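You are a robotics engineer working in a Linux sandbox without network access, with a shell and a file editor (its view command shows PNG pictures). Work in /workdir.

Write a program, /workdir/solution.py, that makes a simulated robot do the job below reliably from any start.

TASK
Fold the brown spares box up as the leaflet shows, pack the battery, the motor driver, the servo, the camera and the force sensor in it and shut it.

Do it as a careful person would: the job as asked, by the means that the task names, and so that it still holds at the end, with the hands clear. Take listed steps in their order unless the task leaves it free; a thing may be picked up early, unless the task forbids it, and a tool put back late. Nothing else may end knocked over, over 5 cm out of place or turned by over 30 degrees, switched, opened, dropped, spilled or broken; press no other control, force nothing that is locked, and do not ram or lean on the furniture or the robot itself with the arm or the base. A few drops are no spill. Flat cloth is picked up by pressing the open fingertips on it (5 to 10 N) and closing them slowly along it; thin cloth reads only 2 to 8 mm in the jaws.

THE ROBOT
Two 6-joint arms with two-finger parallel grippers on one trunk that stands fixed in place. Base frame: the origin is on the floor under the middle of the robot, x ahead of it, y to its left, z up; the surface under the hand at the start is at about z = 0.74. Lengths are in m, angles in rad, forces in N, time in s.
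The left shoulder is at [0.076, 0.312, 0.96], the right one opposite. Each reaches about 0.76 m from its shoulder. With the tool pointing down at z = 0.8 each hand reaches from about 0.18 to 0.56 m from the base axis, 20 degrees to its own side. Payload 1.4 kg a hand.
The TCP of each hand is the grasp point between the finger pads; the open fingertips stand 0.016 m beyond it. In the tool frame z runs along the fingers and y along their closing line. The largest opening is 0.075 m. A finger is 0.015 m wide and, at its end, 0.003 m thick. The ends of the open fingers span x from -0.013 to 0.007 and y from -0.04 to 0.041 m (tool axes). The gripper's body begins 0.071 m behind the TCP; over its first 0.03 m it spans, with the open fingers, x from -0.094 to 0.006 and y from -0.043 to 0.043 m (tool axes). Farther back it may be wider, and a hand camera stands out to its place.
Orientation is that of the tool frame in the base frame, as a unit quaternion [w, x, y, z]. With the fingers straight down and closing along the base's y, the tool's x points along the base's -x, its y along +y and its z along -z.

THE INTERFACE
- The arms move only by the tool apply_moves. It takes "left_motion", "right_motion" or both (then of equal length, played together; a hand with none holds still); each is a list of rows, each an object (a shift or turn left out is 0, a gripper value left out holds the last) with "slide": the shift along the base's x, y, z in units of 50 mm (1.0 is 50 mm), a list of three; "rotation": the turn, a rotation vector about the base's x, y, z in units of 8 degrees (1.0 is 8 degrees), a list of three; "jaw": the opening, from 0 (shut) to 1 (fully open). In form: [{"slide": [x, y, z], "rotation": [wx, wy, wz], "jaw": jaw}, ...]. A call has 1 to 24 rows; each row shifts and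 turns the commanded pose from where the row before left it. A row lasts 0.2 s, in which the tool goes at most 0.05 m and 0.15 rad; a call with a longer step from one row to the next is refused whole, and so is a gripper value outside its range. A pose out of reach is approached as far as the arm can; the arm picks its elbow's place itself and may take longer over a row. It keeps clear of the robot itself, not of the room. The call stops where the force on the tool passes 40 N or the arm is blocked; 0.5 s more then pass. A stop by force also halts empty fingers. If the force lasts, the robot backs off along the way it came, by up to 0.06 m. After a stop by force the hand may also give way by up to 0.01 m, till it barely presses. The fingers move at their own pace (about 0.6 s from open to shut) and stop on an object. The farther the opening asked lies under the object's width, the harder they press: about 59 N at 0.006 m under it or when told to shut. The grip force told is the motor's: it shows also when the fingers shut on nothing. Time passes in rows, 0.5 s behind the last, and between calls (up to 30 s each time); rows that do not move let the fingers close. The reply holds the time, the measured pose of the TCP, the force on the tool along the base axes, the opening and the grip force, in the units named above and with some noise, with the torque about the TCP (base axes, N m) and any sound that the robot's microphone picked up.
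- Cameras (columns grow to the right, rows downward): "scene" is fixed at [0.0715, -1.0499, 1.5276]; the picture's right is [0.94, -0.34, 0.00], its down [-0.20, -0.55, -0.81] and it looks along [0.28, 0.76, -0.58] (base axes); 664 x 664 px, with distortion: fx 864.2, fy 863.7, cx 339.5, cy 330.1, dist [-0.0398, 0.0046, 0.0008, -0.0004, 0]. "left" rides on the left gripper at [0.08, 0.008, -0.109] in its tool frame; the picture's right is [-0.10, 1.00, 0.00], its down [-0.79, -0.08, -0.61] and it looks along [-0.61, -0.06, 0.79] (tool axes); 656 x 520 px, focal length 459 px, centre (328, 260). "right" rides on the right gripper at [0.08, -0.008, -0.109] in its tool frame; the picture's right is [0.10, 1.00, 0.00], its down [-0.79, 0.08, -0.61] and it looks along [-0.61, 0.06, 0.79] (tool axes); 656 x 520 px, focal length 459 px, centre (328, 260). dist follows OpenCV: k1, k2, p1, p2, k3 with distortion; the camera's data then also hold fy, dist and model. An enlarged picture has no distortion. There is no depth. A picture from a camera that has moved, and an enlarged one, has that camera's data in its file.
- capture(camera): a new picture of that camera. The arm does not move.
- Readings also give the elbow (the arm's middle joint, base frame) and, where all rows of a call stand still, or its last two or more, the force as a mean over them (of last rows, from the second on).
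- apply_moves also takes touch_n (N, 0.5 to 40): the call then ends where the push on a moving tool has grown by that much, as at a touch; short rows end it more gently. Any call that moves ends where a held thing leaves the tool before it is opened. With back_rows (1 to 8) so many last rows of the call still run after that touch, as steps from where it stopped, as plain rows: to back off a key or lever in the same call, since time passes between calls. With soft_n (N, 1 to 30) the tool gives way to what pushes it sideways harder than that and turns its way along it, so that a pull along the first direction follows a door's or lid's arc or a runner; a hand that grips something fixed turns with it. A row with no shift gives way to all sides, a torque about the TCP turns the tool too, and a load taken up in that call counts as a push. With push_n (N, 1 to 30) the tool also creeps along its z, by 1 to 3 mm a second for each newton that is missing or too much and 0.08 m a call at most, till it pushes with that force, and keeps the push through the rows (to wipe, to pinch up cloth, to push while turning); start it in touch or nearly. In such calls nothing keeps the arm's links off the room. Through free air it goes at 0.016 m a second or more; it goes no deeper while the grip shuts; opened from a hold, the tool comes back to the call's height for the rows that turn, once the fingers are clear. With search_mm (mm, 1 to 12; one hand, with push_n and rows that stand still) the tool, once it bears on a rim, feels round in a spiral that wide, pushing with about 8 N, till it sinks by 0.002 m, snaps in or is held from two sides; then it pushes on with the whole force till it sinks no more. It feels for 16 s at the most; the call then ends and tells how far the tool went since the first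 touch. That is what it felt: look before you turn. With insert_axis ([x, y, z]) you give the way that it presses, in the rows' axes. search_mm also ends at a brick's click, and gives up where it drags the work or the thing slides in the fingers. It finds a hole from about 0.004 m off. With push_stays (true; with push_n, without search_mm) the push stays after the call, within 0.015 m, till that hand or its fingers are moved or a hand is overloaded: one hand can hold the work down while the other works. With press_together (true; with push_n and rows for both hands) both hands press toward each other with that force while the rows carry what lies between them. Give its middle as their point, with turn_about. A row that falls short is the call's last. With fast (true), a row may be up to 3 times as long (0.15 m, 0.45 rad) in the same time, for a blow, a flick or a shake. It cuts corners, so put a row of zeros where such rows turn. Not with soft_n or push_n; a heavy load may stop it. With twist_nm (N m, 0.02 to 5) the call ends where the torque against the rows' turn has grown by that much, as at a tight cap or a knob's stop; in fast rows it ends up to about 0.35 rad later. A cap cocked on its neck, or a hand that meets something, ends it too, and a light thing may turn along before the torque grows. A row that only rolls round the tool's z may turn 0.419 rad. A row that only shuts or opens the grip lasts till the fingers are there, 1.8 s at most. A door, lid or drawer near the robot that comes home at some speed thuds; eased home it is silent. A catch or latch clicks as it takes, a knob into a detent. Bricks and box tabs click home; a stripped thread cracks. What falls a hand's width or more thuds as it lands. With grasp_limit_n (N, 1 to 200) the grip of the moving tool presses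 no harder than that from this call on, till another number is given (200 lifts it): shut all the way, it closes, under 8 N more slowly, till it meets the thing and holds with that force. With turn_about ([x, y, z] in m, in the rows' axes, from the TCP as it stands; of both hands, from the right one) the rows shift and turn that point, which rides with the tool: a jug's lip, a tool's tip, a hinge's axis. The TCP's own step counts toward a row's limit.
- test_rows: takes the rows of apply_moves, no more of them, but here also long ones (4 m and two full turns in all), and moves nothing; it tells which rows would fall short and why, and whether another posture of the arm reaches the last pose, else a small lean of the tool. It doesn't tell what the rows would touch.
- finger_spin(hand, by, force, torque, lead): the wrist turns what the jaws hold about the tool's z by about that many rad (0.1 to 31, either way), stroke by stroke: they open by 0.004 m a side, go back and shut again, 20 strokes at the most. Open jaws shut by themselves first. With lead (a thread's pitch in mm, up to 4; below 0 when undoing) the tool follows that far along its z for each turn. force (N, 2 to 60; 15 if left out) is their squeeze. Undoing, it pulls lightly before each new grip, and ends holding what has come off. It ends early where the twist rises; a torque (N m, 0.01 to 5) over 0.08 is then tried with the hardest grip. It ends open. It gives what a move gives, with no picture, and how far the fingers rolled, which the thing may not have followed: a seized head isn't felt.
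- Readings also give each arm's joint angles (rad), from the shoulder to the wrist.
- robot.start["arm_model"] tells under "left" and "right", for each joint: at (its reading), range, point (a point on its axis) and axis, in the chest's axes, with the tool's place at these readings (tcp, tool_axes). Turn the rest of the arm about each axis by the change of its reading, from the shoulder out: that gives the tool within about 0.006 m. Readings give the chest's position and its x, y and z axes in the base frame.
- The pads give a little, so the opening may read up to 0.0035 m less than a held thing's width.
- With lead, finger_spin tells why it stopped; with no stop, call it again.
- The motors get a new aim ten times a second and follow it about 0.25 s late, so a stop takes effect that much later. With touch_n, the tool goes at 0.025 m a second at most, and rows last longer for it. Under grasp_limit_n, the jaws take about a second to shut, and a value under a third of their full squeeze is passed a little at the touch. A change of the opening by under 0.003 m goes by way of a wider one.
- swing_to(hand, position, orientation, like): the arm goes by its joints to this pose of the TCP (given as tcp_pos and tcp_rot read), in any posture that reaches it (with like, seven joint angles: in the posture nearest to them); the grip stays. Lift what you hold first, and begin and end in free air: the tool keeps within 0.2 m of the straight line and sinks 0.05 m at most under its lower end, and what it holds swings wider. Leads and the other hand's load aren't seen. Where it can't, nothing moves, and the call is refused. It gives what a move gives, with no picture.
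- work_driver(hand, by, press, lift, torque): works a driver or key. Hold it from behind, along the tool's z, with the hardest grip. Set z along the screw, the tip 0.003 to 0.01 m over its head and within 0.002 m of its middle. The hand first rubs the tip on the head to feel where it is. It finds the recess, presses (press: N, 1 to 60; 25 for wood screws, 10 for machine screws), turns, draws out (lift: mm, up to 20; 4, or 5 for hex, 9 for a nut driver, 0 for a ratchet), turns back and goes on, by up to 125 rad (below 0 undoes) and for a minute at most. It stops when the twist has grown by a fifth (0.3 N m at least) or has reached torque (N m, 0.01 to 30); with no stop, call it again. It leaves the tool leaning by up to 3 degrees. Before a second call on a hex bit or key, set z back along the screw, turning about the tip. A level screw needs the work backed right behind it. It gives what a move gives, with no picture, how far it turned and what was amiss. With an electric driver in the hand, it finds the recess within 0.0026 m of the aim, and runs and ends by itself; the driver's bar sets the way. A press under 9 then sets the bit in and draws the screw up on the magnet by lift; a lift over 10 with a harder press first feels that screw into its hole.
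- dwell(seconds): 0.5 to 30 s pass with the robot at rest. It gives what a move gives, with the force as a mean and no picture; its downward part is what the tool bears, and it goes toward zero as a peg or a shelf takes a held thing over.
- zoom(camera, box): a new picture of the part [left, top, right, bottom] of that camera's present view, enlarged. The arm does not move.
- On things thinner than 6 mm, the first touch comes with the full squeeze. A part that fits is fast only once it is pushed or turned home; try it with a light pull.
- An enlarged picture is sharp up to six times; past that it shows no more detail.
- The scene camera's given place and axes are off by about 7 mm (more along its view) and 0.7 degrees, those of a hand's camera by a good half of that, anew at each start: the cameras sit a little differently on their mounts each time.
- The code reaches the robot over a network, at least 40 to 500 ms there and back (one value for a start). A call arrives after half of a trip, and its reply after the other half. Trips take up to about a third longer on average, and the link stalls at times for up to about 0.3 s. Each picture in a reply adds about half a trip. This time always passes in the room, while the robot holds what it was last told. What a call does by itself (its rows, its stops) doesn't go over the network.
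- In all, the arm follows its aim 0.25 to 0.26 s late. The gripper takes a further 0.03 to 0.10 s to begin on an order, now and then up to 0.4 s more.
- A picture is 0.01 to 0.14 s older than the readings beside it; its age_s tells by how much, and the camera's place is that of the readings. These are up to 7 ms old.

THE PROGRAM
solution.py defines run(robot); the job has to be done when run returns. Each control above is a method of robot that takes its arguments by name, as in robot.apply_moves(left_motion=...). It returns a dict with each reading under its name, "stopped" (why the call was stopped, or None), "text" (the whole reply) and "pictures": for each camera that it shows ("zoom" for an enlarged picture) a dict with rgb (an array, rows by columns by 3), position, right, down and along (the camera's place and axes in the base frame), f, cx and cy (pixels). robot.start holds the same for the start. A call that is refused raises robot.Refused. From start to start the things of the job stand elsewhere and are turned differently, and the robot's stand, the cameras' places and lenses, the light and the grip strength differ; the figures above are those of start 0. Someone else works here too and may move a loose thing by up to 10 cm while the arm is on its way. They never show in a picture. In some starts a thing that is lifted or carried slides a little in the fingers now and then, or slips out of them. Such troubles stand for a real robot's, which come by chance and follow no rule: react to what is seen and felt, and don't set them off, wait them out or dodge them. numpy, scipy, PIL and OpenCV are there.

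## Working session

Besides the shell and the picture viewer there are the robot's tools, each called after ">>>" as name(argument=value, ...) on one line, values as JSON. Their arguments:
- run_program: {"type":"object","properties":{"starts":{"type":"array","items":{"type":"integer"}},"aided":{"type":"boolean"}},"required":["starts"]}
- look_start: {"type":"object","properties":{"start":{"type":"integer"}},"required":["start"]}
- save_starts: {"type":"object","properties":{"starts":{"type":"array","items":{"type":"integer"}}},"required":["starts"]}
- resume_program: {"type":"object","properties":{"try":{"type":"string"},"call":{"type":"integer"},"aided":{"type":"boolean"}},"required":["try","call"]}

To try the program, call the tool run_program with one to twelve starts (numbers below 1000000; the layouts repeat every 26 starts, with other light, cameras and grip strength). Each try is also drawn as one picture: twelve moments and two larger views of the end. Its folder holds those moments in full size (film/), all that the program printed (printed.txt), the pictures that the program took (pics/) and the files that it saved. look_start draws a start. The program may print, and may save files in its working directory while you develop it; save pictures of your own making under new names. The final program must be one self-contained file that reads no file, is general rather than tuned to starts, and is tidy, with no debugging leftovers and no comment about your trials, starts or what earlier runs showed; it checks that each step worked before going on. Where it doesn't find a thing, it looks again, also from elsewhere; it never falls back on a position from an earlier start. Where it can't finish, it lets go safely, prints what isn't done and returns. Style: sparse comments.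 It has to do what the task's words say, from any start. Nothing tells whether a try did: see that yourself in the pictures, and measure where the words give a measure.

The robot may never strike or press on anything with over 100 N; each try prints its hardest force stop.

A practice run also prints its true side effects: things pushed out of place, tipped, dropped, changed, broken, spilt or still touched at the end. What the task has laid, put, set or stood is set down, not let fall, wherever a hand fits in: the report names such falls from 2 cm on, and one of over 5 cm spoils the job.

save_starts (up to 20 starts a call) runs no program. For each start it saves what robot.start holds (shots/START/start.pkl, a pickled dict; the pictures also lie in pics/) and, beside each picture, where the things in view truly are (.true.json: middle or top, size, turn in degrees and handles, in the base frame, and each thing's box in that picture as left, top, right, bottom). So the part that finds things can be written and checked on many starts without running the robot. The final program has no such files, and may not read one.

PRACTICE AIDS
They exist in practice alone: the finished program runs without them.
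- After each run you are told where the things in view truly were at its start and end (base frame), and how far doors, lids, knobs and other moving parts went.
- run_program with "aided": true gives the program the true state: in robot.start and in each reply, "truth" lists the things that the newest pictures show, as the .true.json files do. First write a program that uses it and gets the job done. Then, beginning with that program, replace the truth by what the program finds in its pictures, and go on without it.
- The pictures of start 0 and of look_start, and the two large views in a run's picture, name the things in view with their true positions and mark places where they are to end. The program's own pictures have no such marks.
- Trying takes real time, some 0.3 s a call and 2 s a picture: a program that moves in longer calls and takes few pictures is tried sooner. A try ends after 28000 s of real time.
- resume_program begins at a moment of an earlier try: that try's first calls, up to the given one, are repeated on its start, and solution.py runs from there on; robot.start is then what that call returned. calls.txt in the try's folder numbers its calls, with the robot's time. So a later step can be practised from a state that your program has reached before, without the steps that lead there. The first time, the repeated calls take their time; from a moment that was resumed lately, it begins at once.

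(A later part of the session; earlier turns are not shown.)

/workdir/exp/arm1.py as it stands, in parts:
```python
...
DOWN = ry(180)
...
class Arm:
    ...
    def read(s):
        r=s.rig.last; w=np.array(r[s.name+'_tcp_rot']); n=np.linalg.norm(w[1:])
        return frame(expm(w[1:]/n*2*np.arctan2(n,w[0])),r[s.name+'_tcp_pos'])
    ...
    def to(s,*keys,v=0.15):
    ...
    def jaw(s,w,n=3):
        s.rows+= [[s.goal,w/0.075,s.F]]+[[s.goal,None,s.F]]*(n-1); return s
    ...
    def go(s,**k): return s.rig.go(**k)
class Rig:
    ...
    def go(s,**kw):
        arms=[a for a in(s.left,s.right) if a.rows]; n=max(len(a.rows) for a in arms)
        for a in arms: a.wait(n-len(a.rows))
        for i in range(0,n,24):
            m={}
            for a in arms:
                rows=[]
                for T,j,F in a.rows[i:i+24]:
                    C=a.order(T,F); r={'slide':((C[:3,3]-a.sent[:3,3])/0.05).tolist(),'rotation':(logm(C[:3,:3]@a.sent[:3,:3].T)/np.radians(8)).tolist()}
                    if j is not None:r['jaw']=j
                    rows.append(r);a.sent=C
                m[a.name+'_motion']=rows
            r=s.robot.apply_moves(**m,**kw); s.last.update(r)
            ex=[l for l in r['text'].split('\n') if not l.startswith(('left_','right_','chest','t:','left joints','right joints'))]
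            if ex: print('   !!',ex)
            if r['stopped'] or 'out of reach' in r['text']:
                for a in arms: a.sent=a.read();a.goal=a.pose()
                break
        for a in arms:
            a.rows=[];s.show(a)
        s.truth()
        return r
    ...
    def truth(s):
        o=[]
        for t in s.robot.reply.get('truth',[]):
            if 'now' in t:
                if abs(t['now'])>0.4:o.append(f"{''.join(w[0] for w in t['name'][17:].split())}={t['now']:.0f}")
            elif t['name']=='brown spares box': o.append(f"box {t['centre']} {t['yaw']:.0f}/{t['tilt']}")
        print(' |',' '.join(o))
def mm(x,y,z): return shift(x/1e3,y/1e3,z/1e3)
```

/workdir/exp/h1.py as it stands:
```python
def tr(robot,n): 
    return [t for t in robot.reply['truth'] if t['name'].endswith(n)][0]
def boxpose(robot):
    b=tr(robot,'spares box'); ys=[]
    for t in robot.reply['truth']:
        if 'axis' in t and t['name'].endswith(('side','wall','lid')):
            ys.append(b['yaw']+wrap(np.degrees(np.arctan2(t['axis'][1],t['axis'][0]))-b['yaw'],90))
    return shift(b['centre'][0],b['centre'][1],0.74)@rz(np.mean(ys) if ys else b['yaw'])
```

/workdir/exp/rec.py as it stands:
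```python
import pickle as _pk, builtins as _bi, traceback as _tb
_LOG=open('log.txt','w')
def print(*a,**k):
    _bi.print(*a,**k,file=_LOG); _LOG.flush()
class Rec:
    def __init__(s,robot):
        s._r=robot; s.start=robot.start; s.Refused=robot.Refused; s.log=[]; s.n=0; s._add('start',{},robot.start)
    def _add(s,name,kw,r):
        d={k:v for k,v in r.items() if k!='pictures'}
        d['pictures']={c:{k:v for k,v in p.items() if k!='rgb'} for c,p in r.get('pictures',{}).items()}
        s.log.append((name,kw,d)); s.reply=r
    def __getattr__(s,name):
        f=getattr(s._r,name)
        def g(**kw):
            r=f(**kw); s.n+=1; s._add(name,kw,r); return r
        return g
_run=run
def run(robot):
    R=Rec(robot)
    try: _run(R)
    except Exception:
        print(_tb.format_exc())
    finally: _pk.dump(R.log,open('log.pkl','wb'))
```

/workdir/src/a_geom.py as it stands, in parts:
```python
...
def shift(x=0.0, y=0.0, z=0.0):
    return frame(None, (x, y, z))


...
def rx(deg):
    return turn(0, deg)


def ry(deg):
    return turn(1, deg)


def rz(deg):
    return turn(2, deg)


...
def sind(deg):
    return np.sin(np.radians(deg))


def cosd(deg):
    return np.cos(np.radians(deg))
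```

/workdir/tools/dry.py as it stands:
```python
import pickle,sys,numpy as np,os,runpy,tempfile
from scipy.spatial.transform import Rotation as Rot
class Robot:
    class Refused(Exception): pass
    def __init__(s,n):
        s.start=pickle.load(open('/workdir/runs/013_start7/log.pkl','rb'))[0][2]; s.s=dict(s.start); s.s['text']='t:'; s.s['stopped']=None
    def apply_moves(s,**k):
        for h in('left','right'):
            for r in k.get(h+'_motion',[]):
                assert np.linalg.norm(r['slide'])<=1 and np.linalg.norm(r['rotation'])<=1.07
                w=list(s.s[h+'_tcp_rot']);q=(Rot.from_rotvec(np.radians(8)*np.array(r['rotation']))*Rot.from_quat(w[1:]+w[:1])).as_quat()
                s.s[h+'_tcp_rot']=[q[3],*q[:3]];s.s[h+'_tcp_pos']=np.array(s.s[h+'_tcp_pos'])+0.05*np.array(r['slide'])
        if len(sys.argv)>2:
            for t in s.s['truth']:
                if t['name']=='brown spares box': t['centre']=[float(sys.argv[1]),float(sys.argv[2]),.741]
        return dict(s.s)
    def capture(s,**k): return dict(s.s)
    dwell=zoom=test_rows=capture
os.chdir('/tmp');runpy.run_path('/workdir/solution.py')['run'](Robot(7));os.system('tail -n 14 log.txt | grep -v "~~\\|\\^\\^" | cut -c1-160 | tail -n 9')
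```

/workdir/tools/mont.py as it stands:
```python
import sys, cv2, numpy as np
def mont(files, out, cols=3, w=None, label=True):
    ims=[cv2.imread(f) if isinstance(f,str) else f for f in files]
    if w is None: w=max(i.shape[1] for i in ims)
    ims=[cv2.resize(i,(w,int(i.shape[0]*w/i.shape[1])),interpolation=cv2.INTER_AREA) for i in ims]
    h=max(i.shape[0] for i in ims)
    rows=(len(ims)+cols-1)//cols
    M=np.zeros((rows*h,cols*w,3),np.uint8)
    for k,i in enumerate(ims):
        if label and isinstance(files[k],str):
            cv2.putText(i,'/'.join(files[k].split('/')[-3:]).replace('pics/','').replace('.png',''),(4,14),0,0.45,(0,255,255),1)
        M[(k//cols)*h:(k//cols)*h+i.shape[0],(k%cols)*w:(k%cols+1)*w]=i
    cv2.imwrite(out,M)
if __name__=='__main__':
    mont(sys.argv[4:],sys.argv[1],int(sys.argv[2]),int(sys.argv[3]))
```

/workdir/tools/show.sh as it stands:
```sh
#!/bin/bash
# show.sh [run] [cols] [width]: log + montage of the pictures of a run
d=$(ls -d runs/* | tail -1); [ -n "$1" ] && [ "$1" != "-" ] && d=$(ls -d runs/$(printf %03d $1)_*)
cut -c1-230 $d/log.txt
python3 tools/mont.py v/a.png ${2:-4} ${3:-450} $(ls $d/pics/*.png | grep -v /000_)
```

View /workdir/v/a.png

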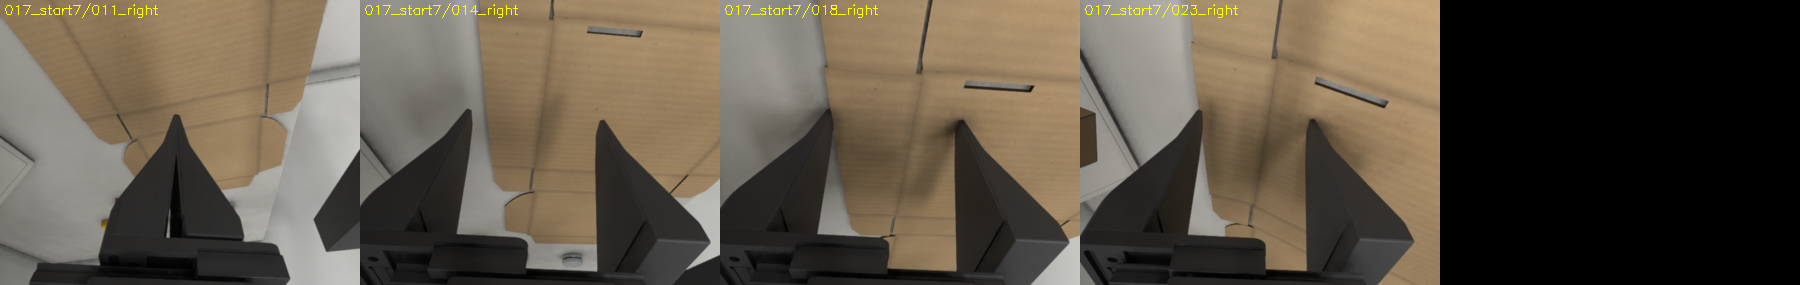

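```bash
cd /workdir && sed -i 's/for a in arms: a.sent=a.read();a.goal=a.pose()/for a in arms: a.sent=a.read();a.goal=a.pose();a.F=np.zeros(3)/' exp/arm1.py && cat > exp/e6.py <<'E'
def run(robot):
    g=Rig(robot);L,R=g.left,g.right
    robot.capture(camera='right')
    for s,nm,x0 in ((1,'right side',73),(-1,'left side',72)):
        for k in range(4):
            B=g.B=boxpose(robot)
            def P(lean,z,w=0.075): return B@mm(s*x0,-50,z)@ry(-s*lean)@shift(s*w/2)@rx(12*(s>0))@rz(90)@DOWN
            R.jaw(0.075,1).to(P(-2,60)).go()
            robot.capture(camera='right')
            a0=tr(robot,nm)['now']; print('rest',a0)
            e=max(48*sind(a0)-3,0)
            f=14
            R.to(P(-2,20)).to(P(-2,4),v=0.04).to((P(-2,4),(0,0,-f)),v=0.04).jaw(0,3).go(grasp_limit_n=15)
            for lean in (6,14,22,28):
                w=g.last['right_grip_width']; f+=0.7*(23-g.last['right_ft_force'][2])
                R.to((P(lean,4,w-0.002),(0,0,-f)),v=0.04).go()
            if k in(0,3): robot.capture(camera='right')
            w=g.last['right_grip_width']
            R.jaw(0.075,1).to(P(10,8),v=0.06).to(P(-2,60)).go()
    robot.capture(camera='right')
    robot.dwell(seconds=30); g.truth()
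E
cat src/a_geom.py exp/arm1.py exp/h1.py exp/e6.py exp/rec.py > solution.py && python3 tools/dry.py 0.37 0.012 | tail -n 2; sed -i 's/^    def capture(s,\*\*k): return dict(s.s)/    def capture(s,**k): return s.apply_moves()/' tools/dry.py;  python3 tools/dry.py 0.37 0.012 | tail -n 2
```

```text
<run_path>.Failed: right reach [ 23.9331  77.0099   3.2734  99.5065 -10.7555 -59.2858]

IndexError: list index out of range
```

```bash
cd /workdir && sed -i "s/return \[t for t in robot.reply\['truth'\] if t\['name'\].endswith(n)\]\[0\]/return ([t for t in robot.reply['truth'] if t['name'].endswith(n)]+[{'now':0}])[0]/" exp/h1.py; cat src/a_geom.py exp/arm1.py exp/h1.py exp/e6.py exp/rec.py > solution.py && python3 tools/dry.py 0.37 0.012 | tail -n 2
```

```text
AssertionError
```

>>> resume_program(try="017_start7", call=7, aided=true)

```text
start 7: the program ran to its end; ended at 196 s after 71 calls; force stops 0; side effects: none; picture: runs/018_start7/film.png
truly, at the start (base frame, m): brown spares box middle [0.429, -0.003, 0.741], turned 4.0 degrees; battery middle [0.605, 0.455, 0.749], turned 95.0 degrees; brown spares box inside top [0.428, -0.001, 0.743], turned 4.0 degrees; motor driver middle [0.534, 0.351, 0.749], turned -92.0 degrees; servo middle [0.293, -0.195, 0.75], turned -96.0 degrees; camera middle [0.519, -0.249, 0.75], turned -110.0 degrees; force sensor middle [0.336, 0.433, 0.749], turned -4.0 degrees; brown spares box left lid wing middle [0.309, 0.209, 0.741], turned to 0.0 degrees (shut 90.0, open 0.0); brown spares box lid middle [0.415, 0.213, 0.741], turned to 0.0 degrees (shut 90.0, open 0.0); brown spares box left back ear middle [0.306, 0.099, 0.741], turned to 0.0 degrees (shut 90.0, open 0.0); brown spares box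 lid flap middle [0.408, 0.313, 0.741], turned to 0.0 degrees (shut 90.0, open 0.0); brown spares box back wall middle [0.421, 0.107, 0.741], turned to -0.0 degrees (shut 90.0, open 0.0); brown spares box right lid wing middle [0.52, 0.223, 0.741], turned to 0.0 degrees (shut 90.0, open 0.0); brown spares box left side middle [0.313, -0.011, 0.741], turned to 0.0 degrees (shut 90.0, open 0.0); brown spares box right back ear middle [0.537, 0.114, 0.741], turned to 0.0 degrees (shut 90.0, open 0.0); top tool chest drawer middle [0.611, -0.7, 0.872], slid to 0.0 (shut 0.0, open 0.375)
truly, at the end (base frame, m): brown spares box middle [0.369, 0.021, 0.742], turned 2.0 degrees; battery middle [0.605, 0.455, 0.749], turned 95.0 degrees; brown spares box inside top [0.369, 0.023, 0.743], turned 2.0 degrees; motor driver middle [0.534, 0.351, 0.749], turned -92.0 degrees; servo middle [0.276, -0.199, 0.75], turned -66.0 degrees; camera middle [0.519, -0.249, 0.75], turned -110.0 degrees; force sensor middle [0.336, 0.433, 0.749], turned -4.0 degrees; brown spares box left side middle [0.256, 0.018, 0.753], turned to 27.1 degrees (shut 90.0, open 0.0); brown spares box left front ear middle [0.259, -0.094, 0.753], turned to 0.2 degrees (shut 90.0, open 0.0); brown spares box front wall middle [0.372, -0.089, 0.742], turned to 0.3 degrees (shut 90.0, open 0.0); brown spares box wall top middle [0.373, -0.117, 0.742], turned to 0.0 degrees (shut 90.0, open 0.0); brown spares box left back ear middle [0.253, 0.128, 0.753], turned to 0.2 degrees (shut 90.0, open 0.0); brown spares box inner wall middle [0.374, -0.144, 0.742], turned to 0.0 degrees (shut 90.0, open 0.0); brown spares box back wall middle [0.366, 0.132, 0.742], turned to -0.0 degrees (shut 90.0, open 0.0); brown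 spares box right side middle [0.482, 0.025, 0.752], turned to 26.2 degrees (shut 90.0, open 0.0); brown spares box right front ear middle [0.485, -0.088, 0.752], turned to -0.0 degrees (shut 90.0, open 0.0)
truly, parts that move: brown spares box left lid wing turns from 90 (shut) to 0 (open) degrees: 0 at the start, 0 to 0 on the way, 0 at the end; brown spares box lid turns from 90 (shut) to 0 (open) degrees: 0 at the start, 0 to 0 on the way, -0 at the end; brown spares box left back ear turns from 90 (shut) to 0 (open) degrees: 0 at the start, 0 to 0.2 on the way, 0.2 at the end; brown spares box lid flap turns from 90 (shut) to 0 (open) degrees: 0 at the start, 0 to 0 on the way, 0 at the end; brown spares box back wall turns from 90 (shut) to 0 (open) degrees: -0 at the start, -0 to 0.1 on the way, -0 at the end; brown spares box right lid wing turns from 90 (shut) to 0 (open) degrees: 0 at the start, 0 to 0 on the way, 0 at the end; brown spares box left side turns from 90 (shut) to 0 (open) degrees: 0 at the start, 0 to 57.9 on the way, 27.1 at the end; brown spares box right back ear turns from 90 (shut) to 0 (open) degrees: 0 at the start, 0 to 0.2 on the way, 0.1 at the end
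```

```bash
cd /workdir && tools/show.sh - 5 380
```

```text
#2 r goal [110. -50.  59.] at [110.1 -47.3  65. ] F[-0.9, 0.6, 3.1] w75.1 | box [0.369, 0.013, 0.741] 2/0
rest 0.2
#4 r goal [110. -50.   3.] at [108.9 -49.5   1.5] F[1.2, 1.2, 18.0] w68.7 | box [0.37, 0.013, 0.741] 2/0
#5 r goal [106. -50.   7.] at [108.8 -47.3   5.3] F[1.4, -0.2, 26.2] w67.9 | box [0.37, 0.013, 0.741] 2/0 rs=13
#6 r goal [105. -50.  12.] at [103.2 -49.6   9.6] F[-0.5, 0.0, 21.7] w67.0 | box [0.37, 0.013, 0.741] 2/0 rs=24
#7 r goal [103. -50.  16.] at [ 96.8 -51.4  11.2] F[-2.9, 0.9, 23.1] w50.0 | box [0.371, 0.013, 0.741] 3/0 rs=8
#8 r goal [ 94. -50.  15.] at [ 89.5 -51.4  10.1] F[-1.6, 1.4, 19.1] w32.5 | box [0.373, 0.013, 0.741] 3/0 rs=8
#10 r goal [110. -50.  59.] at [107.5 -51.4  60.4] F[8.1, 6.1, -0.5] w75.0 | box [0.372, 0.013, 0.741] 3/0 rs=8
#11 r goal [110. -50.  59.] at [110.5 -49.   62.4] F[2.1, 1.7, 0.8] w75.0 | box [0.372, 0.013, 0.741] 3/0 rs=8
rest 7.9
#13 r goal [110. -50.   3.] at [109.  -49.9   1.3] F[0.6, 1.1, 19.6] w68.0 | box [0.373, 0.013, 0.741] 3/0 rs=8
#14 r goal [106. -50.   7.] at [105.5 -49.6   5.6] F[0.8, -1.3, 21.8] w66.5 | box [0.373, 0.013, 0.741] 3/0 rs=20
#15 r goal [104. -50.  12.] at [102.5 -50.3   9.2] F[0.0, -0.3, 23.3] w64.6 | box [0.373, 0.013, 0.741] 3/0 rs=32
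#16 r goal [102. -50.  16.] at [106.3 -50.6  11.8] F[2.0, 0.6, 15.5] w46.5 | box [0.368, 0.014, 0.741] 2/0 rs=33
#17 r goal [ 93. -50.  14.] at [101.3 -51.7  11.4] F[4.6, 2.6, 18.1] w43.6 | box [0.367, 0.014, 0.741] 2/0 rs=40
#18 r goal [110. -50.  59.] at [105.1 -51.6  54.5] F[8.0, 5.5, -2.4] w74.6 | box [0.364, 0.015, 0.741] 2/0 rs=17 fw=0
#19 r goal [110. -50.  59.] at [109.9 -50.   58.9] F[-1.7, -1.8, -0.8] w74.6 | box [0.364, 0.015, 0.741] 2/0 rs=17 fw=0
rest 17.1
#21 r goal [110. -50.   3.] at [109.1 -50.2   1.6] F[3.0, 0.7, 18.5] w63.9 | box [0.366, 0.014, 0.741] 2/0 rs=17 fw=0
#22 r goal [104. -50.   7.] at [105.1 -50.2   5.3] F[0.0, -1.8, 22.8] w62.5 | box [0.366, 0.014, 0.741] 2/0 rs=31
#23 r goal [102. -50.  11.] at [102.  -51.1   8.4] F[1.1, -1.7, 22.0] w60.4 | box [0.366, 0.014, 0.741] 2/0 rs=42
#24 r goal [100. -50.  15.] at [104.1 -50.8  11.2] F[3.4, 0.6, 17.4] w43.8 | box [0.359, 0.016, 0.741] 1/0 rs=42
#25 r goal [ 91. -50.  14.] at [100.1 -51.7  12. ] F[4.9, -0.3, 19.0] w42.7 | box [0.358, 0.016, 0.741] 1/0 rs=49
#26 r goal [110. -50.  59.] at [109.1 -48.5  62. ] F[1.1, 0.6, 0.8] w74.9 | box [0.355, 0.017, 0.741] 0/0 rs=23
#27 r goal [110. -50.  59.] at [109.8 -49.   58.3] F[4.7, 2.4, -0.2] w74.9 | box [0.355, 0.017, 0.741] 0/0 rs=23
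rest 23.1
#29 r goal [110. -50.   3.] at [107.1 -48.8   1.4] F[2.1, 1.4, 20.0] w64.8 | box [0.357, 0.017, 0.741] 0/0 rs=23
#30 r goal [104. -50.   7.] at [104.3 -48.4   5.7] F[1.4, -1.6, 22.6] w61.5 | box [0.357, 0.017, 0.741] 0/0 rs=37
#31 r goal [102. -50.  11.] at [109.2 -49.2   8.9] F[2.3, 1.8, 18.1] w42.2 | box [0.353, 0.018, 0.742] 0/0 rs=43
#32 r goal [ 92. -50.  12.] at [104.6 -50.3  10.4] F[5.4, 0.2, 15.8] w41.1 | box [0.353, 0.018, 0.741] 0/0 rs=54
#33 r goal [ 90. -50.  13.] at [ 99.9 -51.1  11.8] F[7.3, 2.0, 16.6] w40.4 | box [0.351, 0.018, 0.741] -1/0 rs=60 fw=1
#35 r goal [110. -50.  59.] at [111.4 -47.8  62.2] F[0.9, 1.0, 1.4] w74.5 | box [0.347, 0.019, 0.742] -1/0 rs=26 fw=1
#36 r goal [-109.  -50.   59.] at [-110.2  -48.    60.9] F[1.7, 1.9, -1.4] w74.5 | box [0.347, 0.019, 0.742] -1/0 fw=1 rs=26
rest 0.2
#38 r goal [-109.  -50.    3.] at [-106.4  -48.4    2.5] F[-3.6, 0.2, 19.0] w62.3 | box [0.346, 0.019, 0.741] -1/0 fw=1 rs=26
#39 r goal [-102.  -50.    7.] at [-105.1  -48.8    7.1] F[-5.6, 2.7, 25.6] w61.6 | box [0.346, 0.019, 0.741] -1/0 ls=13 fw=1 rs=26
#40 r goal [-101.  -50.   11.] at [-104.1  -48.8   12.3] F[-3.1, 0.1, 19.1] w59.8 | box [0.346, 0.019, 0.741] -1/0 ls=24 fw=1 rs=26
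#41 r goal [-99. -50.  15.] at [-102.4  -49.    15.8] F[-3.0, 1.2, 21.5] w58.2 | box [0.346, 0.019, 0.741] -1/0 ls=34 fw=1 rs=26
#42 r goal [-97. -50.  17.] at [-96.6 -48.5  12.4] F[0.1, -2.0, 14.1] w29.0 | box [0.351, 0.02, 0.742] -1/0 ls=16 rs=26
#44 r goal [-109.  -50.   59.] at [-108.9  -47.    60.3] F[1.9, 3.0, -2.0] w74.9 | box [0.352, 0.02, 0.742] -1/0 ls=16 rs=26
#45 r goal [-109.  -50.   59.] at [-110.1  -48.4   60.1] F[0.5, 1.2, -0.5] w74.9 | box [0.352, 0.02, 0.742] -1/0 ls=16 rs=26
rest 16.1
#47 r goal [-109.  -50.    3.] at [-106.7  -48.8    3. ] F[-2.9, 0.0, 15.7] w56.5 | box [0.352, 0.02, 0.741] -1/0 ls=17 rs=26
#48 r goal [-99. -50.   7.] at [-104.9  -49.2    7.7] F[-4.9, 0.8, 24.4] w55.0 | box [0.352, 0.02, 0.741] -1/0 ls=30 rs=26
#49 r goal [-98. -50.  10.] at [-103.4  -49.6   11.7] F[-2.9, 1.8, 22.0] w53.2 | box [0.352, 0.02, 0.741] -1/0 ls=40 rs=26
#50 r goal [-96. -50.  14.] at [-102.8  -49.2   13.9] F[-3.1, 1.8, 17.8] w43.8 | box [0.357, 0.021, 0.741] 0/0 ls=43 rs=26
#51 r goal [-90. -50.  14.] at [-101.2  -49.    15.7] F[-4.0, 0.3, 22.1] w43.5 | box [0.357, 0.021, 0.741] 0/0 ls=49 rs=26
#52 r goal [-109.  -50.   59.] at [-109.9  -47.3   58.4] F[-0.9, -0.9, -0.7] w75.0 | box [0.359, 0.021, 0.741] 0/0 ls=21 rs=26
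#53 r goal [-109.  -50.   59.] at [-110.5  -48.2   60.3] F[0.6, 1.7, -0.4] w75.0 | box [0.359, 0.021, 0.741] 0/0 ls=21 rs=26
rest 20.7
#55 r goal [-109.  -50.    3.] at [-107.7  -47.6    3.7] F[0.3, 1.5, 13.4] w49.1 | box [0.359, 0.021, 0.741] 0/0 ls=23 rs=26
#56 r goal [-95. -50.   6.] at [-105.7  -48.7    7.4] F[-5.4, 1.7, 23.9] w48.0 | box [0.359, 0.021, 0.741] 0/0 ls=35 rs=26
#57 r goal [-94. -50.  10.] at [-104.6  -48.4   11. ] F[-4.4, 2.0, 22.7] w46.1 | box [0.359, 0.021, 0.741] 0/0 ls=45 rs=26
#58 r goal [-92. -50.  12.] at [-104.   -48.2   13.8] F[-1.2, 2.7, 20.8] w41.6 | box [0.362, 0.021, 0.741] 1/0 ls=52 rs=26
#59 r goal [-89. -50.  13.] at [-102.8  -48.1   15.4] F[-3.7, 0.1, 23.7] w41.2 | box [0.362, 0.021, 0.741] 1/0 ls=58 rs=26
#60 r goal [-109.  -50.   59.] at [-111.5  -48.3   59.6] F[2.0, 3.3, -1.1] w75.3 | box [0.363, 0.021, 0.742] 1/0 ls=25 rs=26
#61 r goal [-109.  -50.   59.] at [-112.3  -49.6   60.4] F[1.9, 1.8, -1.5] w75.3 | box [0.363, 0.021, 0.742] 1/0 ls=25 rs=26
rest 25.1
#63 r goal [-109.  -50.    3.] at [-106.8  -47.5    2.7] F[-3.4, 2.6, 15.1] w59.7 | box [0.36, 0.02, 0.741] 1/0 ls=25 rs=26
#64 r goal [-101.  -50.    7.] at [-105.1  -48.1    7.1] F[-4.5, 2.0, 23.9] w56.3 | box [0.36, 0.02, 0.741] 1/0 ls=36 rs=26
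#65 r goal [-98. -50.  11.] at [-103.6  -48.1   11. ] F[-3.4, 2.0, 21.9] w52.8 | box [0.36, 0.02, 0.741] 1/0 ls=47 rs=26
#66 r goal [-96. -50.  14.] at [-102.6  -48.1   13.5] F[-1.2, 2.0, 20.4] w43.1 | box [0.366, 0.022, 0.741] 1/0 ls=52 rs=26
#67 r goal [-90. -50.  14.] at [-101.1  -47.9   15.4] F[-3.8, 2.1, 22.6] w40.9 | box [0.367, 0.022, 0.741] 1/0 ls=58 rs=26
#69 r goal [-109.  -50.   59.] at [-110.8  -47.3   59.1] F[1.7, 0.6, -0.3] w74.8 | box [0.369, 0.021, 0.742] 2/0 ls=27 rs=26
 | box [0.369, 0.021, 0.742] 2/0 ls=27 rs=26
```

View /workdir/v/a.png

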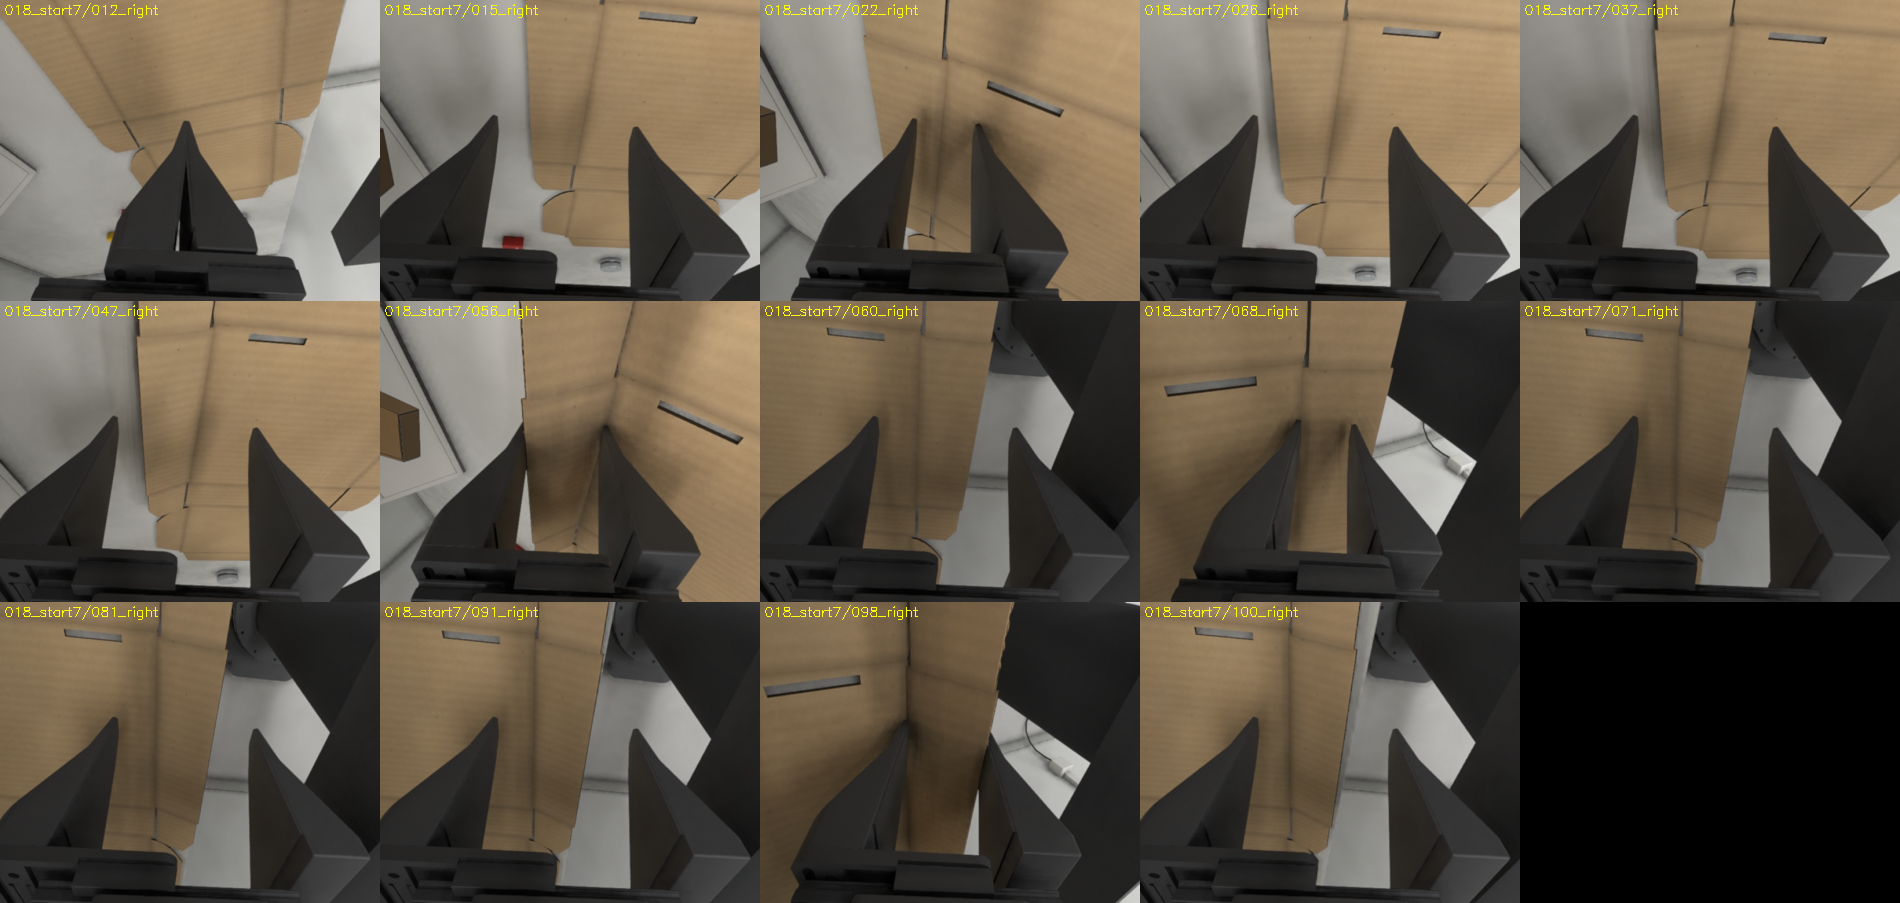

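```bash
cd /workdir && tail -n 4 runs/018*/calls.txt | cut -c1-100; cat > exp/e7.py <<'E'
def run(robot):
    g=Rig(robot);L,R=g.left,g.right
    robot.capture(camera='right')
    B=g.B=boxpose(robot);Rb=B[:3,:3]
    H=B@mm(-20,70,3)@rx(-25)@DOWN
    L.jaw(0,1).to(mm(0,0,40)@H); R.to(B@mm(-50,-50,90)@rz(90)@DOWN).jaw(0,1).to(B@mm(150,-65,70)@rx(25)@DOWN); g.go(grasp_limit_n=200)
    robot.capture(camera='right')
    L.to(H,v=0.05).to((H,(0,0,-20)),v=0.1).go()
    O=rx(25)@DOWN@shift(-0.007)
    def P(x,z): return B@mm(91.5+x,-60,1.5+z)@O
    for top in (90,120,150,172):
        a0=tr(robot,'right side')['now']; print('rest',a0)
        d=48*sind(a0)-4
        R.to(P(48*cosd(a0)+10,65)).to(P(48*cosd(a0)+10,4 if a0<55 else 30),v=0.06)
        if a0<55: R.to(*[(P(48*cosd(a),48*sind(a)-d),Rb@[-8,0,0]) for a in np.linspace(a0,65,5)],v=0.04).go()
        R.to(*[(P(38*cosd(a)+1,38*sind(a)+1),Rb@[-8*sind(a),0,8*cosd(a)]) for a in np.linspace(90,top,6)],v=0.04).go()
        robot.capture(camera='right')
        R.to(*[P(38*cosd(a)+1,38*sind(a)+1) for a in np.linspace(top,90,6)],P(50,30),v=0.05).go()
        robot.dwell(seconds=10); g.truth()
        robot.capture(camera='right')
E
cat src/a_geom.py exp/arm1.py exp/h1.py exp/e7.py exp/rec.py > solution.py && python3 tools/dry.py 0.37 0.02 | tail -n 2
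```

```text
75 163.0 s capture
76 165.6 s apply_moves
77 165.7 s capture
78 196.3 s dwell
<run_path>.Failed: right reach [ 25.0174  78.6994  -4.5993 105.6112 -20.1605  -1.3801]
```

```bash
cd /workdir && sed -i 's/.jaw(0,1).to(B@mm(150,-65,70)@rx(25)@DOWN)//; s/O=rx(25)@DOWN@shift(-0.007)/O=shift(-0.0375)@rx(20)@rz(90)@DOWN/; s/H=B@mm(-20,70,3)@rx(-25)@DOWN/H=B@mm(0,75,3)@rx(-30)@DOWN/' exp/e7.py; cat src/a_geom.py exp/arm1.py exp/h1.py exp/e7.py exp/rec.py > solution.py && python3 tools/dry.py 0.37 0.02 | tail -n 2
```

```text
#26 r goal [104. -60.  31.] at [104.  -60.   31.5] F[-0.5, -0.5, -0.1] w74.9 | box [0.37, 0.02, 0.741] 4/0
 | box [0.37, 0.02, 0.741] 4/0
```

>>> resume_program(try="018_start7", call=78, aided=true)

```text
start 7: the program ran to its end; ended at 279 s after 28 calls; force stops 0; side effects: spares is still touched; picture: runs/019_start7/film.png
truly, at the start (base frame, m): brown spares box middle [0.429, -0.003, 0.741], turned 4.0 degrees; battery middle [0.605, 0.455, 0.749], turned 95.0 degrees; brown spares box inside top [0.428, -0.001, 0.743], turned 4.0 degrees; motor driver middle [0.534, 0.351, 0.749], turned -92.0 degrees; servo middle [0.293, -0.195, 0.75], turned -96.0 degrees; camera middle [0.519, -0.249, 0.75], turned -110.0 degrees; force sensor middle [0.336, 0.433, 0.749], turned -4.0 degrees; brown spares box left lid wing middle [0.309, 0.209, 0.741], turned to 0.0 degrees (shut 90.0, open 0.0); brown spares box lid middle [0.415, 0.213, 0.741], turned to 0.0 degrees (shut 90.0, open 0.0); brown spares box left back ear middle [0.306, 0.099, 0.741], turned to 0.0 degrees (shut 90.0, open 0.0); brown spares box lid flap middle [0.408, 0.313, 0.741], turned to 0.0 degrees (shut 90.0, open 0.0); brown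 spares box back wall middle [0.421, 0.107, 0.741], turned to -0.0 degrees (shut 90.0, open 0.0); brown spares box right lid wing middle [0.52, 0.223, 0.741], turned to 0.0 degrees (shut 90.0, open 0.0); brown spares box left side middle [0.313, -0.011, 0.741], turned to 0.0 degrees (shut 90.0, open 0.0); brown spares box right back ear middle [0.537, 0.114, 0.741], turned to 0.0 degrees (shut 90.0, open 0.0); top tool chest drawer middle [0.611, -0.7, 0.872], slid to 0.0 (shut 0.0, open 0.375)
truly, at the end (base frame, m): brown spares box middle [0.34, 0.02, 0.741], turned -8.0 degrees; battery middle [0.605, 0.455, 0.749], turned 95.0 degrees; brown spares box inside top [0.341, 0.022, 0.743], turned -8.0 degrees; motor driver middle [0.534, 0.351, 0.749], turned -92.0 degrees; camera middle [0.519, -0.249, 0.75], turned -110.0 degrees; force sensor middle [0.336, 0.433, 0.749], turned -4.0 degrees; brown spares box back wall middle [0.356, 0.13, 0.742], turned to 0.2 degrees (shut 90.0, open 0.0); brown spares box right side middle [0.446, 0.005, 0.76], turned to 49.5 degrees (shut 90.0, open 0.0); brown spares box right front ear middle [0.43, -0.107, 0.76], turned to -0.0 degrees (shut 90.0, open 0.0); brown spares box right back ear middle [0.462, 0.114, 0.76], turned to -0.2 degrees (shut 90.0, open 0.0); brown spares box left back ear middle [0.245, 0.145, 0.753], turned to 0.6 degrees (shut 90.0, open 0.0); brown spares box lid middle [0.372, 0.234, 0.742], turned to -0.2 degrees (shut 90.0, open 0.0); brown spares box left side middle [0.229, 0.036, 0.752], turned to 27.1 degrees (shut 90.0, open 0.0); brown spares box front wall middle [0.324, -0.09, 0.742], turned to -0.0 degrees (shut 90.0, open 0.0); brown spares box left lid wing middle [0.268, 0.252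, 0.742], turned to 0.1 degrees (shut 90.0, open 0.0); brown spares box right lid wing middle [0.477, 0.222, 0.742], turned to 0.1 degrees (shut 90.0, open 0.0)
truly, parts that move: brown spares box left lid wing turns from 90 (shut) to 0 (open) degrees: 0 at the start, 0 to 0.1 on the way, 0.1 at the end; brown spares box lid turns from 90 (shut) to 0 (open) degrees: 0 at the start, -0.3 to 0 on the way, -0.2 at the end; brown spares box left back ear turns from 90 (shut) to 0 (open) degrees: 0 at the start, 0 to 0.6 on the way, 0.6 at the end; brown spares box lid flap turns from 90 (shut) to 0 (open) degrees: 0 at the start, 0 to 0 on the way, 0 at the end; brown spares box back wall turns from 90 (shut) to 0 (open) degrees: -0 at the start, -0 to 0.9 on the way, 0.2 at the end; brown spares box right lid wing turns from 90 (shut) to 0 (open) degrees: 0 at the start, 0 to 0.1 on the way, 0.1 at the end; brown spares box left side turns from 90 (shut) to 0 (open) degrees: 0 at the start, 0 to 57.9 on the way, 27.1 at the end; brown spares box right back ear turns from 90 (shut) to 0 (open) degrees: 0 at the start, -0.2 to 0.2 on the way, -0.2 at the end
```

```bash
cd /workdir && tools/show.sh - 5 380
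```

```text
#2 l goal [ 0. 75. 43.] at [ 0.5 75.2 45.1] F[0.0, 0.1, 2.4] w0.2#2 r goal [-50. -50.  90.] at [-47.9 -50.9  92.3] F[0.5, -0.2, 0.3] w75.0 | box [0.369, 0.021, 0.742] 2/0 ls=27 rs=26
#4 l goal [ 0. 75.  3.] at [-4.2 78.4 -3.3] F[1.8, 2.3, 19.3] w0.2 | box [0.369, 0.021, 0.741] 2/0 ls=27 rs=26
rest 26.2
#5 r goal [ 74. -60.  28.] at [ 68.4 -67.6  24.7] F[9.4, 0.0, 0.8] w74.8 | box [0.36, 0.021, 0.741] -1/0 rs=57 ls=27
#6 r goal [ 55. -60.  40.] at [ 42.3 -68.4  34.6] F[7.4, 0.7, -1.0] w74.8 | box [0.358, 0.02, 0.741] -1/0 rs=88 ls=27
#8 r goal [104. -60.  31.] at [104.9 -62.5  34.2] F[-5.6, -3.5, 0.3] w74.7 | box [0.358, 0.02, 0.741] -1/0 rs=43 ls=27
 | box [0.358, 0.02, 0.741] -1/0 rs=42 ls=27
rest 42.5
#11 r goal [ 74. -60.  17.] at [ 57.3 -64.3  12.1] F[7.8, 1.6, -0.4] w74.8 | box [0.358, 0.02, 0.741] -2/0 rs=67 ls=27
#12 r goal [ 36. -60.  35.] at [ 18.8 -72.   27.1] F[5.1, -0.9, -1.6] w74.8 | box [0.342, 0.02, 0.743] -8/1 bw=1 rs=89 lbe=1 ls=27
#14 r goal [104. -60.  31.] at [103.3 -62.   33.6] F[-5.8, -1.9, 1.0] w74.8 | box [0.341, 0.02, 0.741] -8/0 rs=46 lbe=1 ls=27
 | box [0.341, 0.02, 0.741] -8/0 rs=46 lbe=1 ls=27
rest 45.8
#17 r goal [ 74. -60.  15.] at [ 50.8 -68.4   8.1] F[4.0, 1.3, -1.3] w74.9 | box [0.341, 0.02, 0.741] -8/0 rs=46 lbe=1 ls=27
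#18 r goal [ 22. -60.  21.] at [ 18.6 -67.3  13.9] F[1.1, -3.5, 4.7] w75.1 | box [0.341, 0.02, 0.741] -8/0 rs=90 lbe=1 ls=27
#20 r goal [104. -60.  31.] at [105.6 -62.5  32. ] F[-4.9, -2.6, 1.2] w74.7 | box [0.341, 0.02, 0.741] -8/0 rs=48 lbe=1 ls=27
 | box [0.341, 0.02, 0.741] -8/0 rs=48 lbe=1 ls=27
rest 48.0
#23 r goal [ 74. -60.  13.] at [ 50.5 -65.5   7.6] F[5.5, 2.9, -0.7] w74.8 | box [0.341, 0.02, 0.741] -8/0 rs=47 lbe=1 ls=27
#24 r goal [ 17. -60.   8.] at [ 20.9 -66.4   5.6] F[5.6, -0.3, 11.0] w74.8 | box [0.34, 0.02, 0.741] -8/0 rs=90 lbe=1 ls=27
#26 r goal [104. -60.  31.] at [104.4 -61.6  32.6] F[-3.1, -1.5, 0.9] w74.7 | box [0.34, 0.02, 0.741] -8/0 rs=50 lbe=1 ls=27
 | box [0.34, 0.02, 0.741] -8/0 rs=50 lbe=1 ls=27
```

View /workdir/v/a.png

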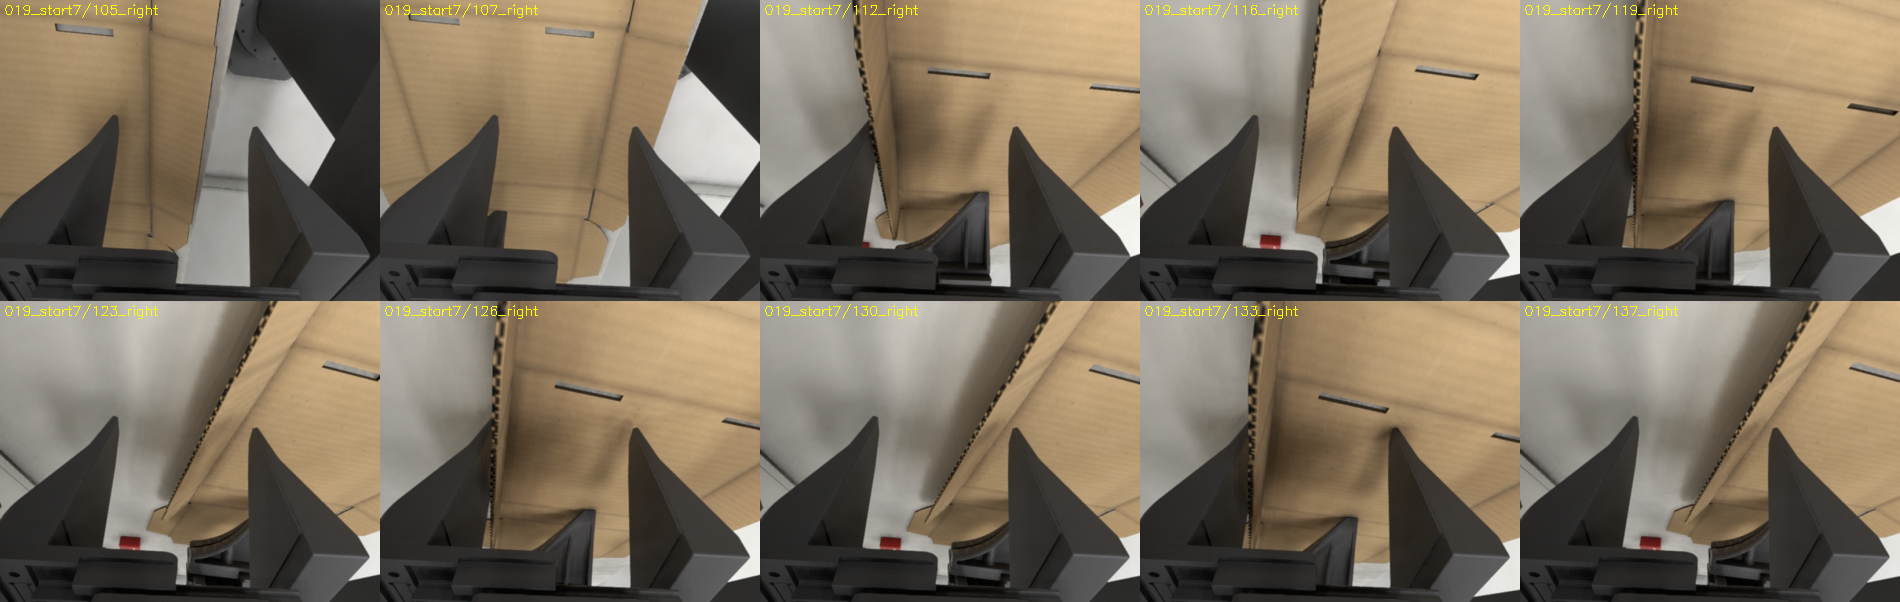

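```bash
cd /workdir && tail -n 2 runs/019*/calls.txt | cut -c1-100; cat > exp/e8.py <<'E'
def run(robot):
    g=Rig(robot);L,R=g.left,g.right
    L.to(mm(0,10,60)@L.goal,mm(0,200,120)@L.goal); R.to(mm(0,0,50)@R.goal); g.go()
    for top,hold in ((25,1),(45,1),(45,30),(45,90),(60,1),(60,30)):
        robot.capture(camera='right')
        B=g.B=boxpose(robot);Rb=B[:3,:3]
        a0=tr(robot,'right side')['now']; print('rest',a0)
        def P(a,r): return B@mm(91.5,-30,1.5)@ry(90-a)@mm(0,0,r)@rx(15)@rz(90)@DOWN
        a=max(a0,80)
        R.to(P(a,70)).to(P(a,22),v=0.06).jaw(0,5).go(grasp_limit_n=200)
        R.to(*[(P(b,22),(0,0,-6)) for b in np.linspace(a,90+top,8)],v=0.04).go()
        for i in range(0,hold,30): robot.dwell(seconds=min(hold,30))
        if hold==1: robot.capture(camera='right')
        R.to(*[P(b,22) for b in np.linspace(90+top,a,8)],v=0.04).jaw(0.075,3).to(P(a,70)).go()
    for i in range(3): robot.dwell(seconds=30); g.truth()
E
cat src/a_geom.py exp/arm1.py exp/h1.py exp/e8.py exp/rec.py > solution.py && python3 tools/dry.py 0.34 0.00 | tail -n 2
```

```text
105 278.6 s dwell
106 278.7 s capture
<run_path>.Failed: left reach [-13.3885  13.7135  72.4927  93.478    0.4446 -13.0463]
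```

```bash
cd /workdir && python3 - <<'E'
s=open('tools/dry.py').read()
s=s.replace("s.s=dict(s.start); ","""s.s=dict(s.start)
        if len(sys.argv)>3:
            import glob
            for n,k,r in pickle.load(open(glob.glob(f'/workdir/runs/{int(sys.argv[3]):03d}_*/log.pkl')[0],'rb')): s.s.update(r)
            s.start=dict(s.s)
        """)
open('tools/dry.py','w').write(s)
E
python3 tools/dry.py 0.34 0.00 19 | tail -n 2
```

```text
 | box [0.34, 0.0, 0.741] -8/0 rs=50 lbe=1 ls=27
 | box [0.34, 0.0, 0.741] -8/0 rs=50 lbe=1 ls=27
```

>>> resume_program(try="019_start7", call=105, aided=true)

```text
start 7: the program ran to its end; ended at 346 s after 19 calls; force stops 0; side effects: none; picture: runs/020_start7/film.png
truly, at the start (base frame, m): brown spares box middle [0.429, -0.003, 0.741], turned 4.0 degrees; battery middle [0.605, 0.455, 0.749], turned 95.0 degrees; brown spares box inside top [0.428, -0.001, 0.743], turned 4.0 degrees; motor driver middle [0.534, 0.351, 0.749], turned -92.0 degrees; servo middle [0.293, -0.195, 0.75], turned -96.0 degrees; camera middle [0.519, -0.249, 0.75], turned -110.0 degrees; force sensor middle [0.336, 0.433, 0.749], turned -4.0 degrees; brown spares box left lid wing middle [0.309, 0.209, 0.741], turned to 0.0 degrees (shut 90.0, open 0.0); brown spares box lid middle [0.415, 0.213, 0.741], turned to 0.0 degrees (shut 90.0, open 0.0); brown spares box left back ear middle [0.306, 0.099, 0.741], turned to 0.0 degrees (shut 90.0, open 0.0); brown spares box lid flap middle [0.408, 0.313, 0.741], turned to 0.0 degrees (shut 90.0, open 0.0); brown spares box back wall middle [0.421, 0.107, 0.741], turned to -0.0 degrees (shut 90.0, open 0.0); brown spares box right lid wing middle [0.52, 0.223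, 0.741], turned to 0.0 degrees (shut 90.0, open 0.0); brown spares box left side middle [0.313, -0.011, 0.741], turned to 0.0 degrees (shut 90.0, open 0.0); brown spares box right back ear middle [0.537, 0.114, 0.741], turned to 0.0 degrees (shut 90.0, open 0.0); top tool chest drawer middle [0.611, -0.7, 0.872], slid to 0.0 (shut 0.0, open 0.375)
truly, at the end (base frame, m): brown spares box middle [0.356, 0.042, 0.741], turned -7.0 degrees; battery middle [0.605, 0.455, 0.749], turned 95.0 degrees; brown spares box inside top [0.356, 0.044, 0.743], turned -7.0 degrees; motor driver middle [0.534, 0.351, 0.749], turned -92.0 degrees; camera middle [0.519, -0.249, 0.75], turned -110.0 degrees; force sensor middle [0.336, 0.433, 0.749], turned -4.0 degrees; brown spares box right side middle [0.451, 0.029, 0.765], turned to 80.3 degrees (shut 90.0, open 0.0); brown spares box right front ear middle [0.437, -0.082, 0.765], turned to -1.3 degrees (shut 90.0, open 0.0); brown spares box lid flap middle [0.397, 0.356, 0.742], turned to 0.0 degrees (shut 90.0, open 0.0); brown spares box lid middle [0.384, 0.256, 0.742], turned to -0.0 degrees (shut 90.0, open 0.0); brown spares box left lid wing middle [0.28, 0.273, 0.742], turned to 0.1 degrees (shut 90.0, open 0.0); brown spares box right back ear middle [0.465, 0.139, 0.765], turned to -1.3 degrees (shut 90.0, open 0.0); brown spares box front wall middle [0.341, -0.068, 0.742], turned to 0.1 degrees (shut 90.0, open 0.0); brown spares box wall top middle [0.338, -0.095, 0.742], turned to 0.0 degrees (shut 90.0, open 0.0); brown spares box right lid wing middle [0.489, 0.246, 0.742], turned to 0.1 degrees (shut 90.0, open 0.0); brown spares box inner wall middle [0.334, -0.122, 0.742], turned to 0.0 degrees (shut 90.0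, open 0.0)
truly, parts that move: brown spares box left lid wing turns from 90 (shut) to 0 (open) degrees: 0 at the start, 0 to 0.1 on the way, 0.1 at the end; brown spares box lid turns from 90 (shut) to 0 (open) degrees: 0 at the start, -0.3 to 0 on the way, -0 at the end; brown spares box left back ear turns from 90 (shut) to 0 (open) degrees: 0 at the start, 0 to 0.6 on the way, 0.6 at the end; brown spares box lid flap turns from 90 (shut) to 0 (open) degrees: 0 at the start, 0 to 0 on the way, 0 at the end; brown spares box back wall turns from 90 (shut) to 0 (open) degrees: -0 at the start, -0 to 0.9 on the way, 0.2 at the end; brown spares box right lid wing turns from 90 (shut) to 0 (open) degrees: 0 at the start, 0 to 0.1 on the way, 0.1 at the end; brown spares box left side turns from 90 (shut) to 0 (open) degrees: 0 at the start, 0 to 27.1 on the way, 27.1 at the end; brown spares box right back ear turns from 90 (shut) to 0 (open) degrees: 0 at the start, -2 to 0.1 on the way, -1.3 at the end
```

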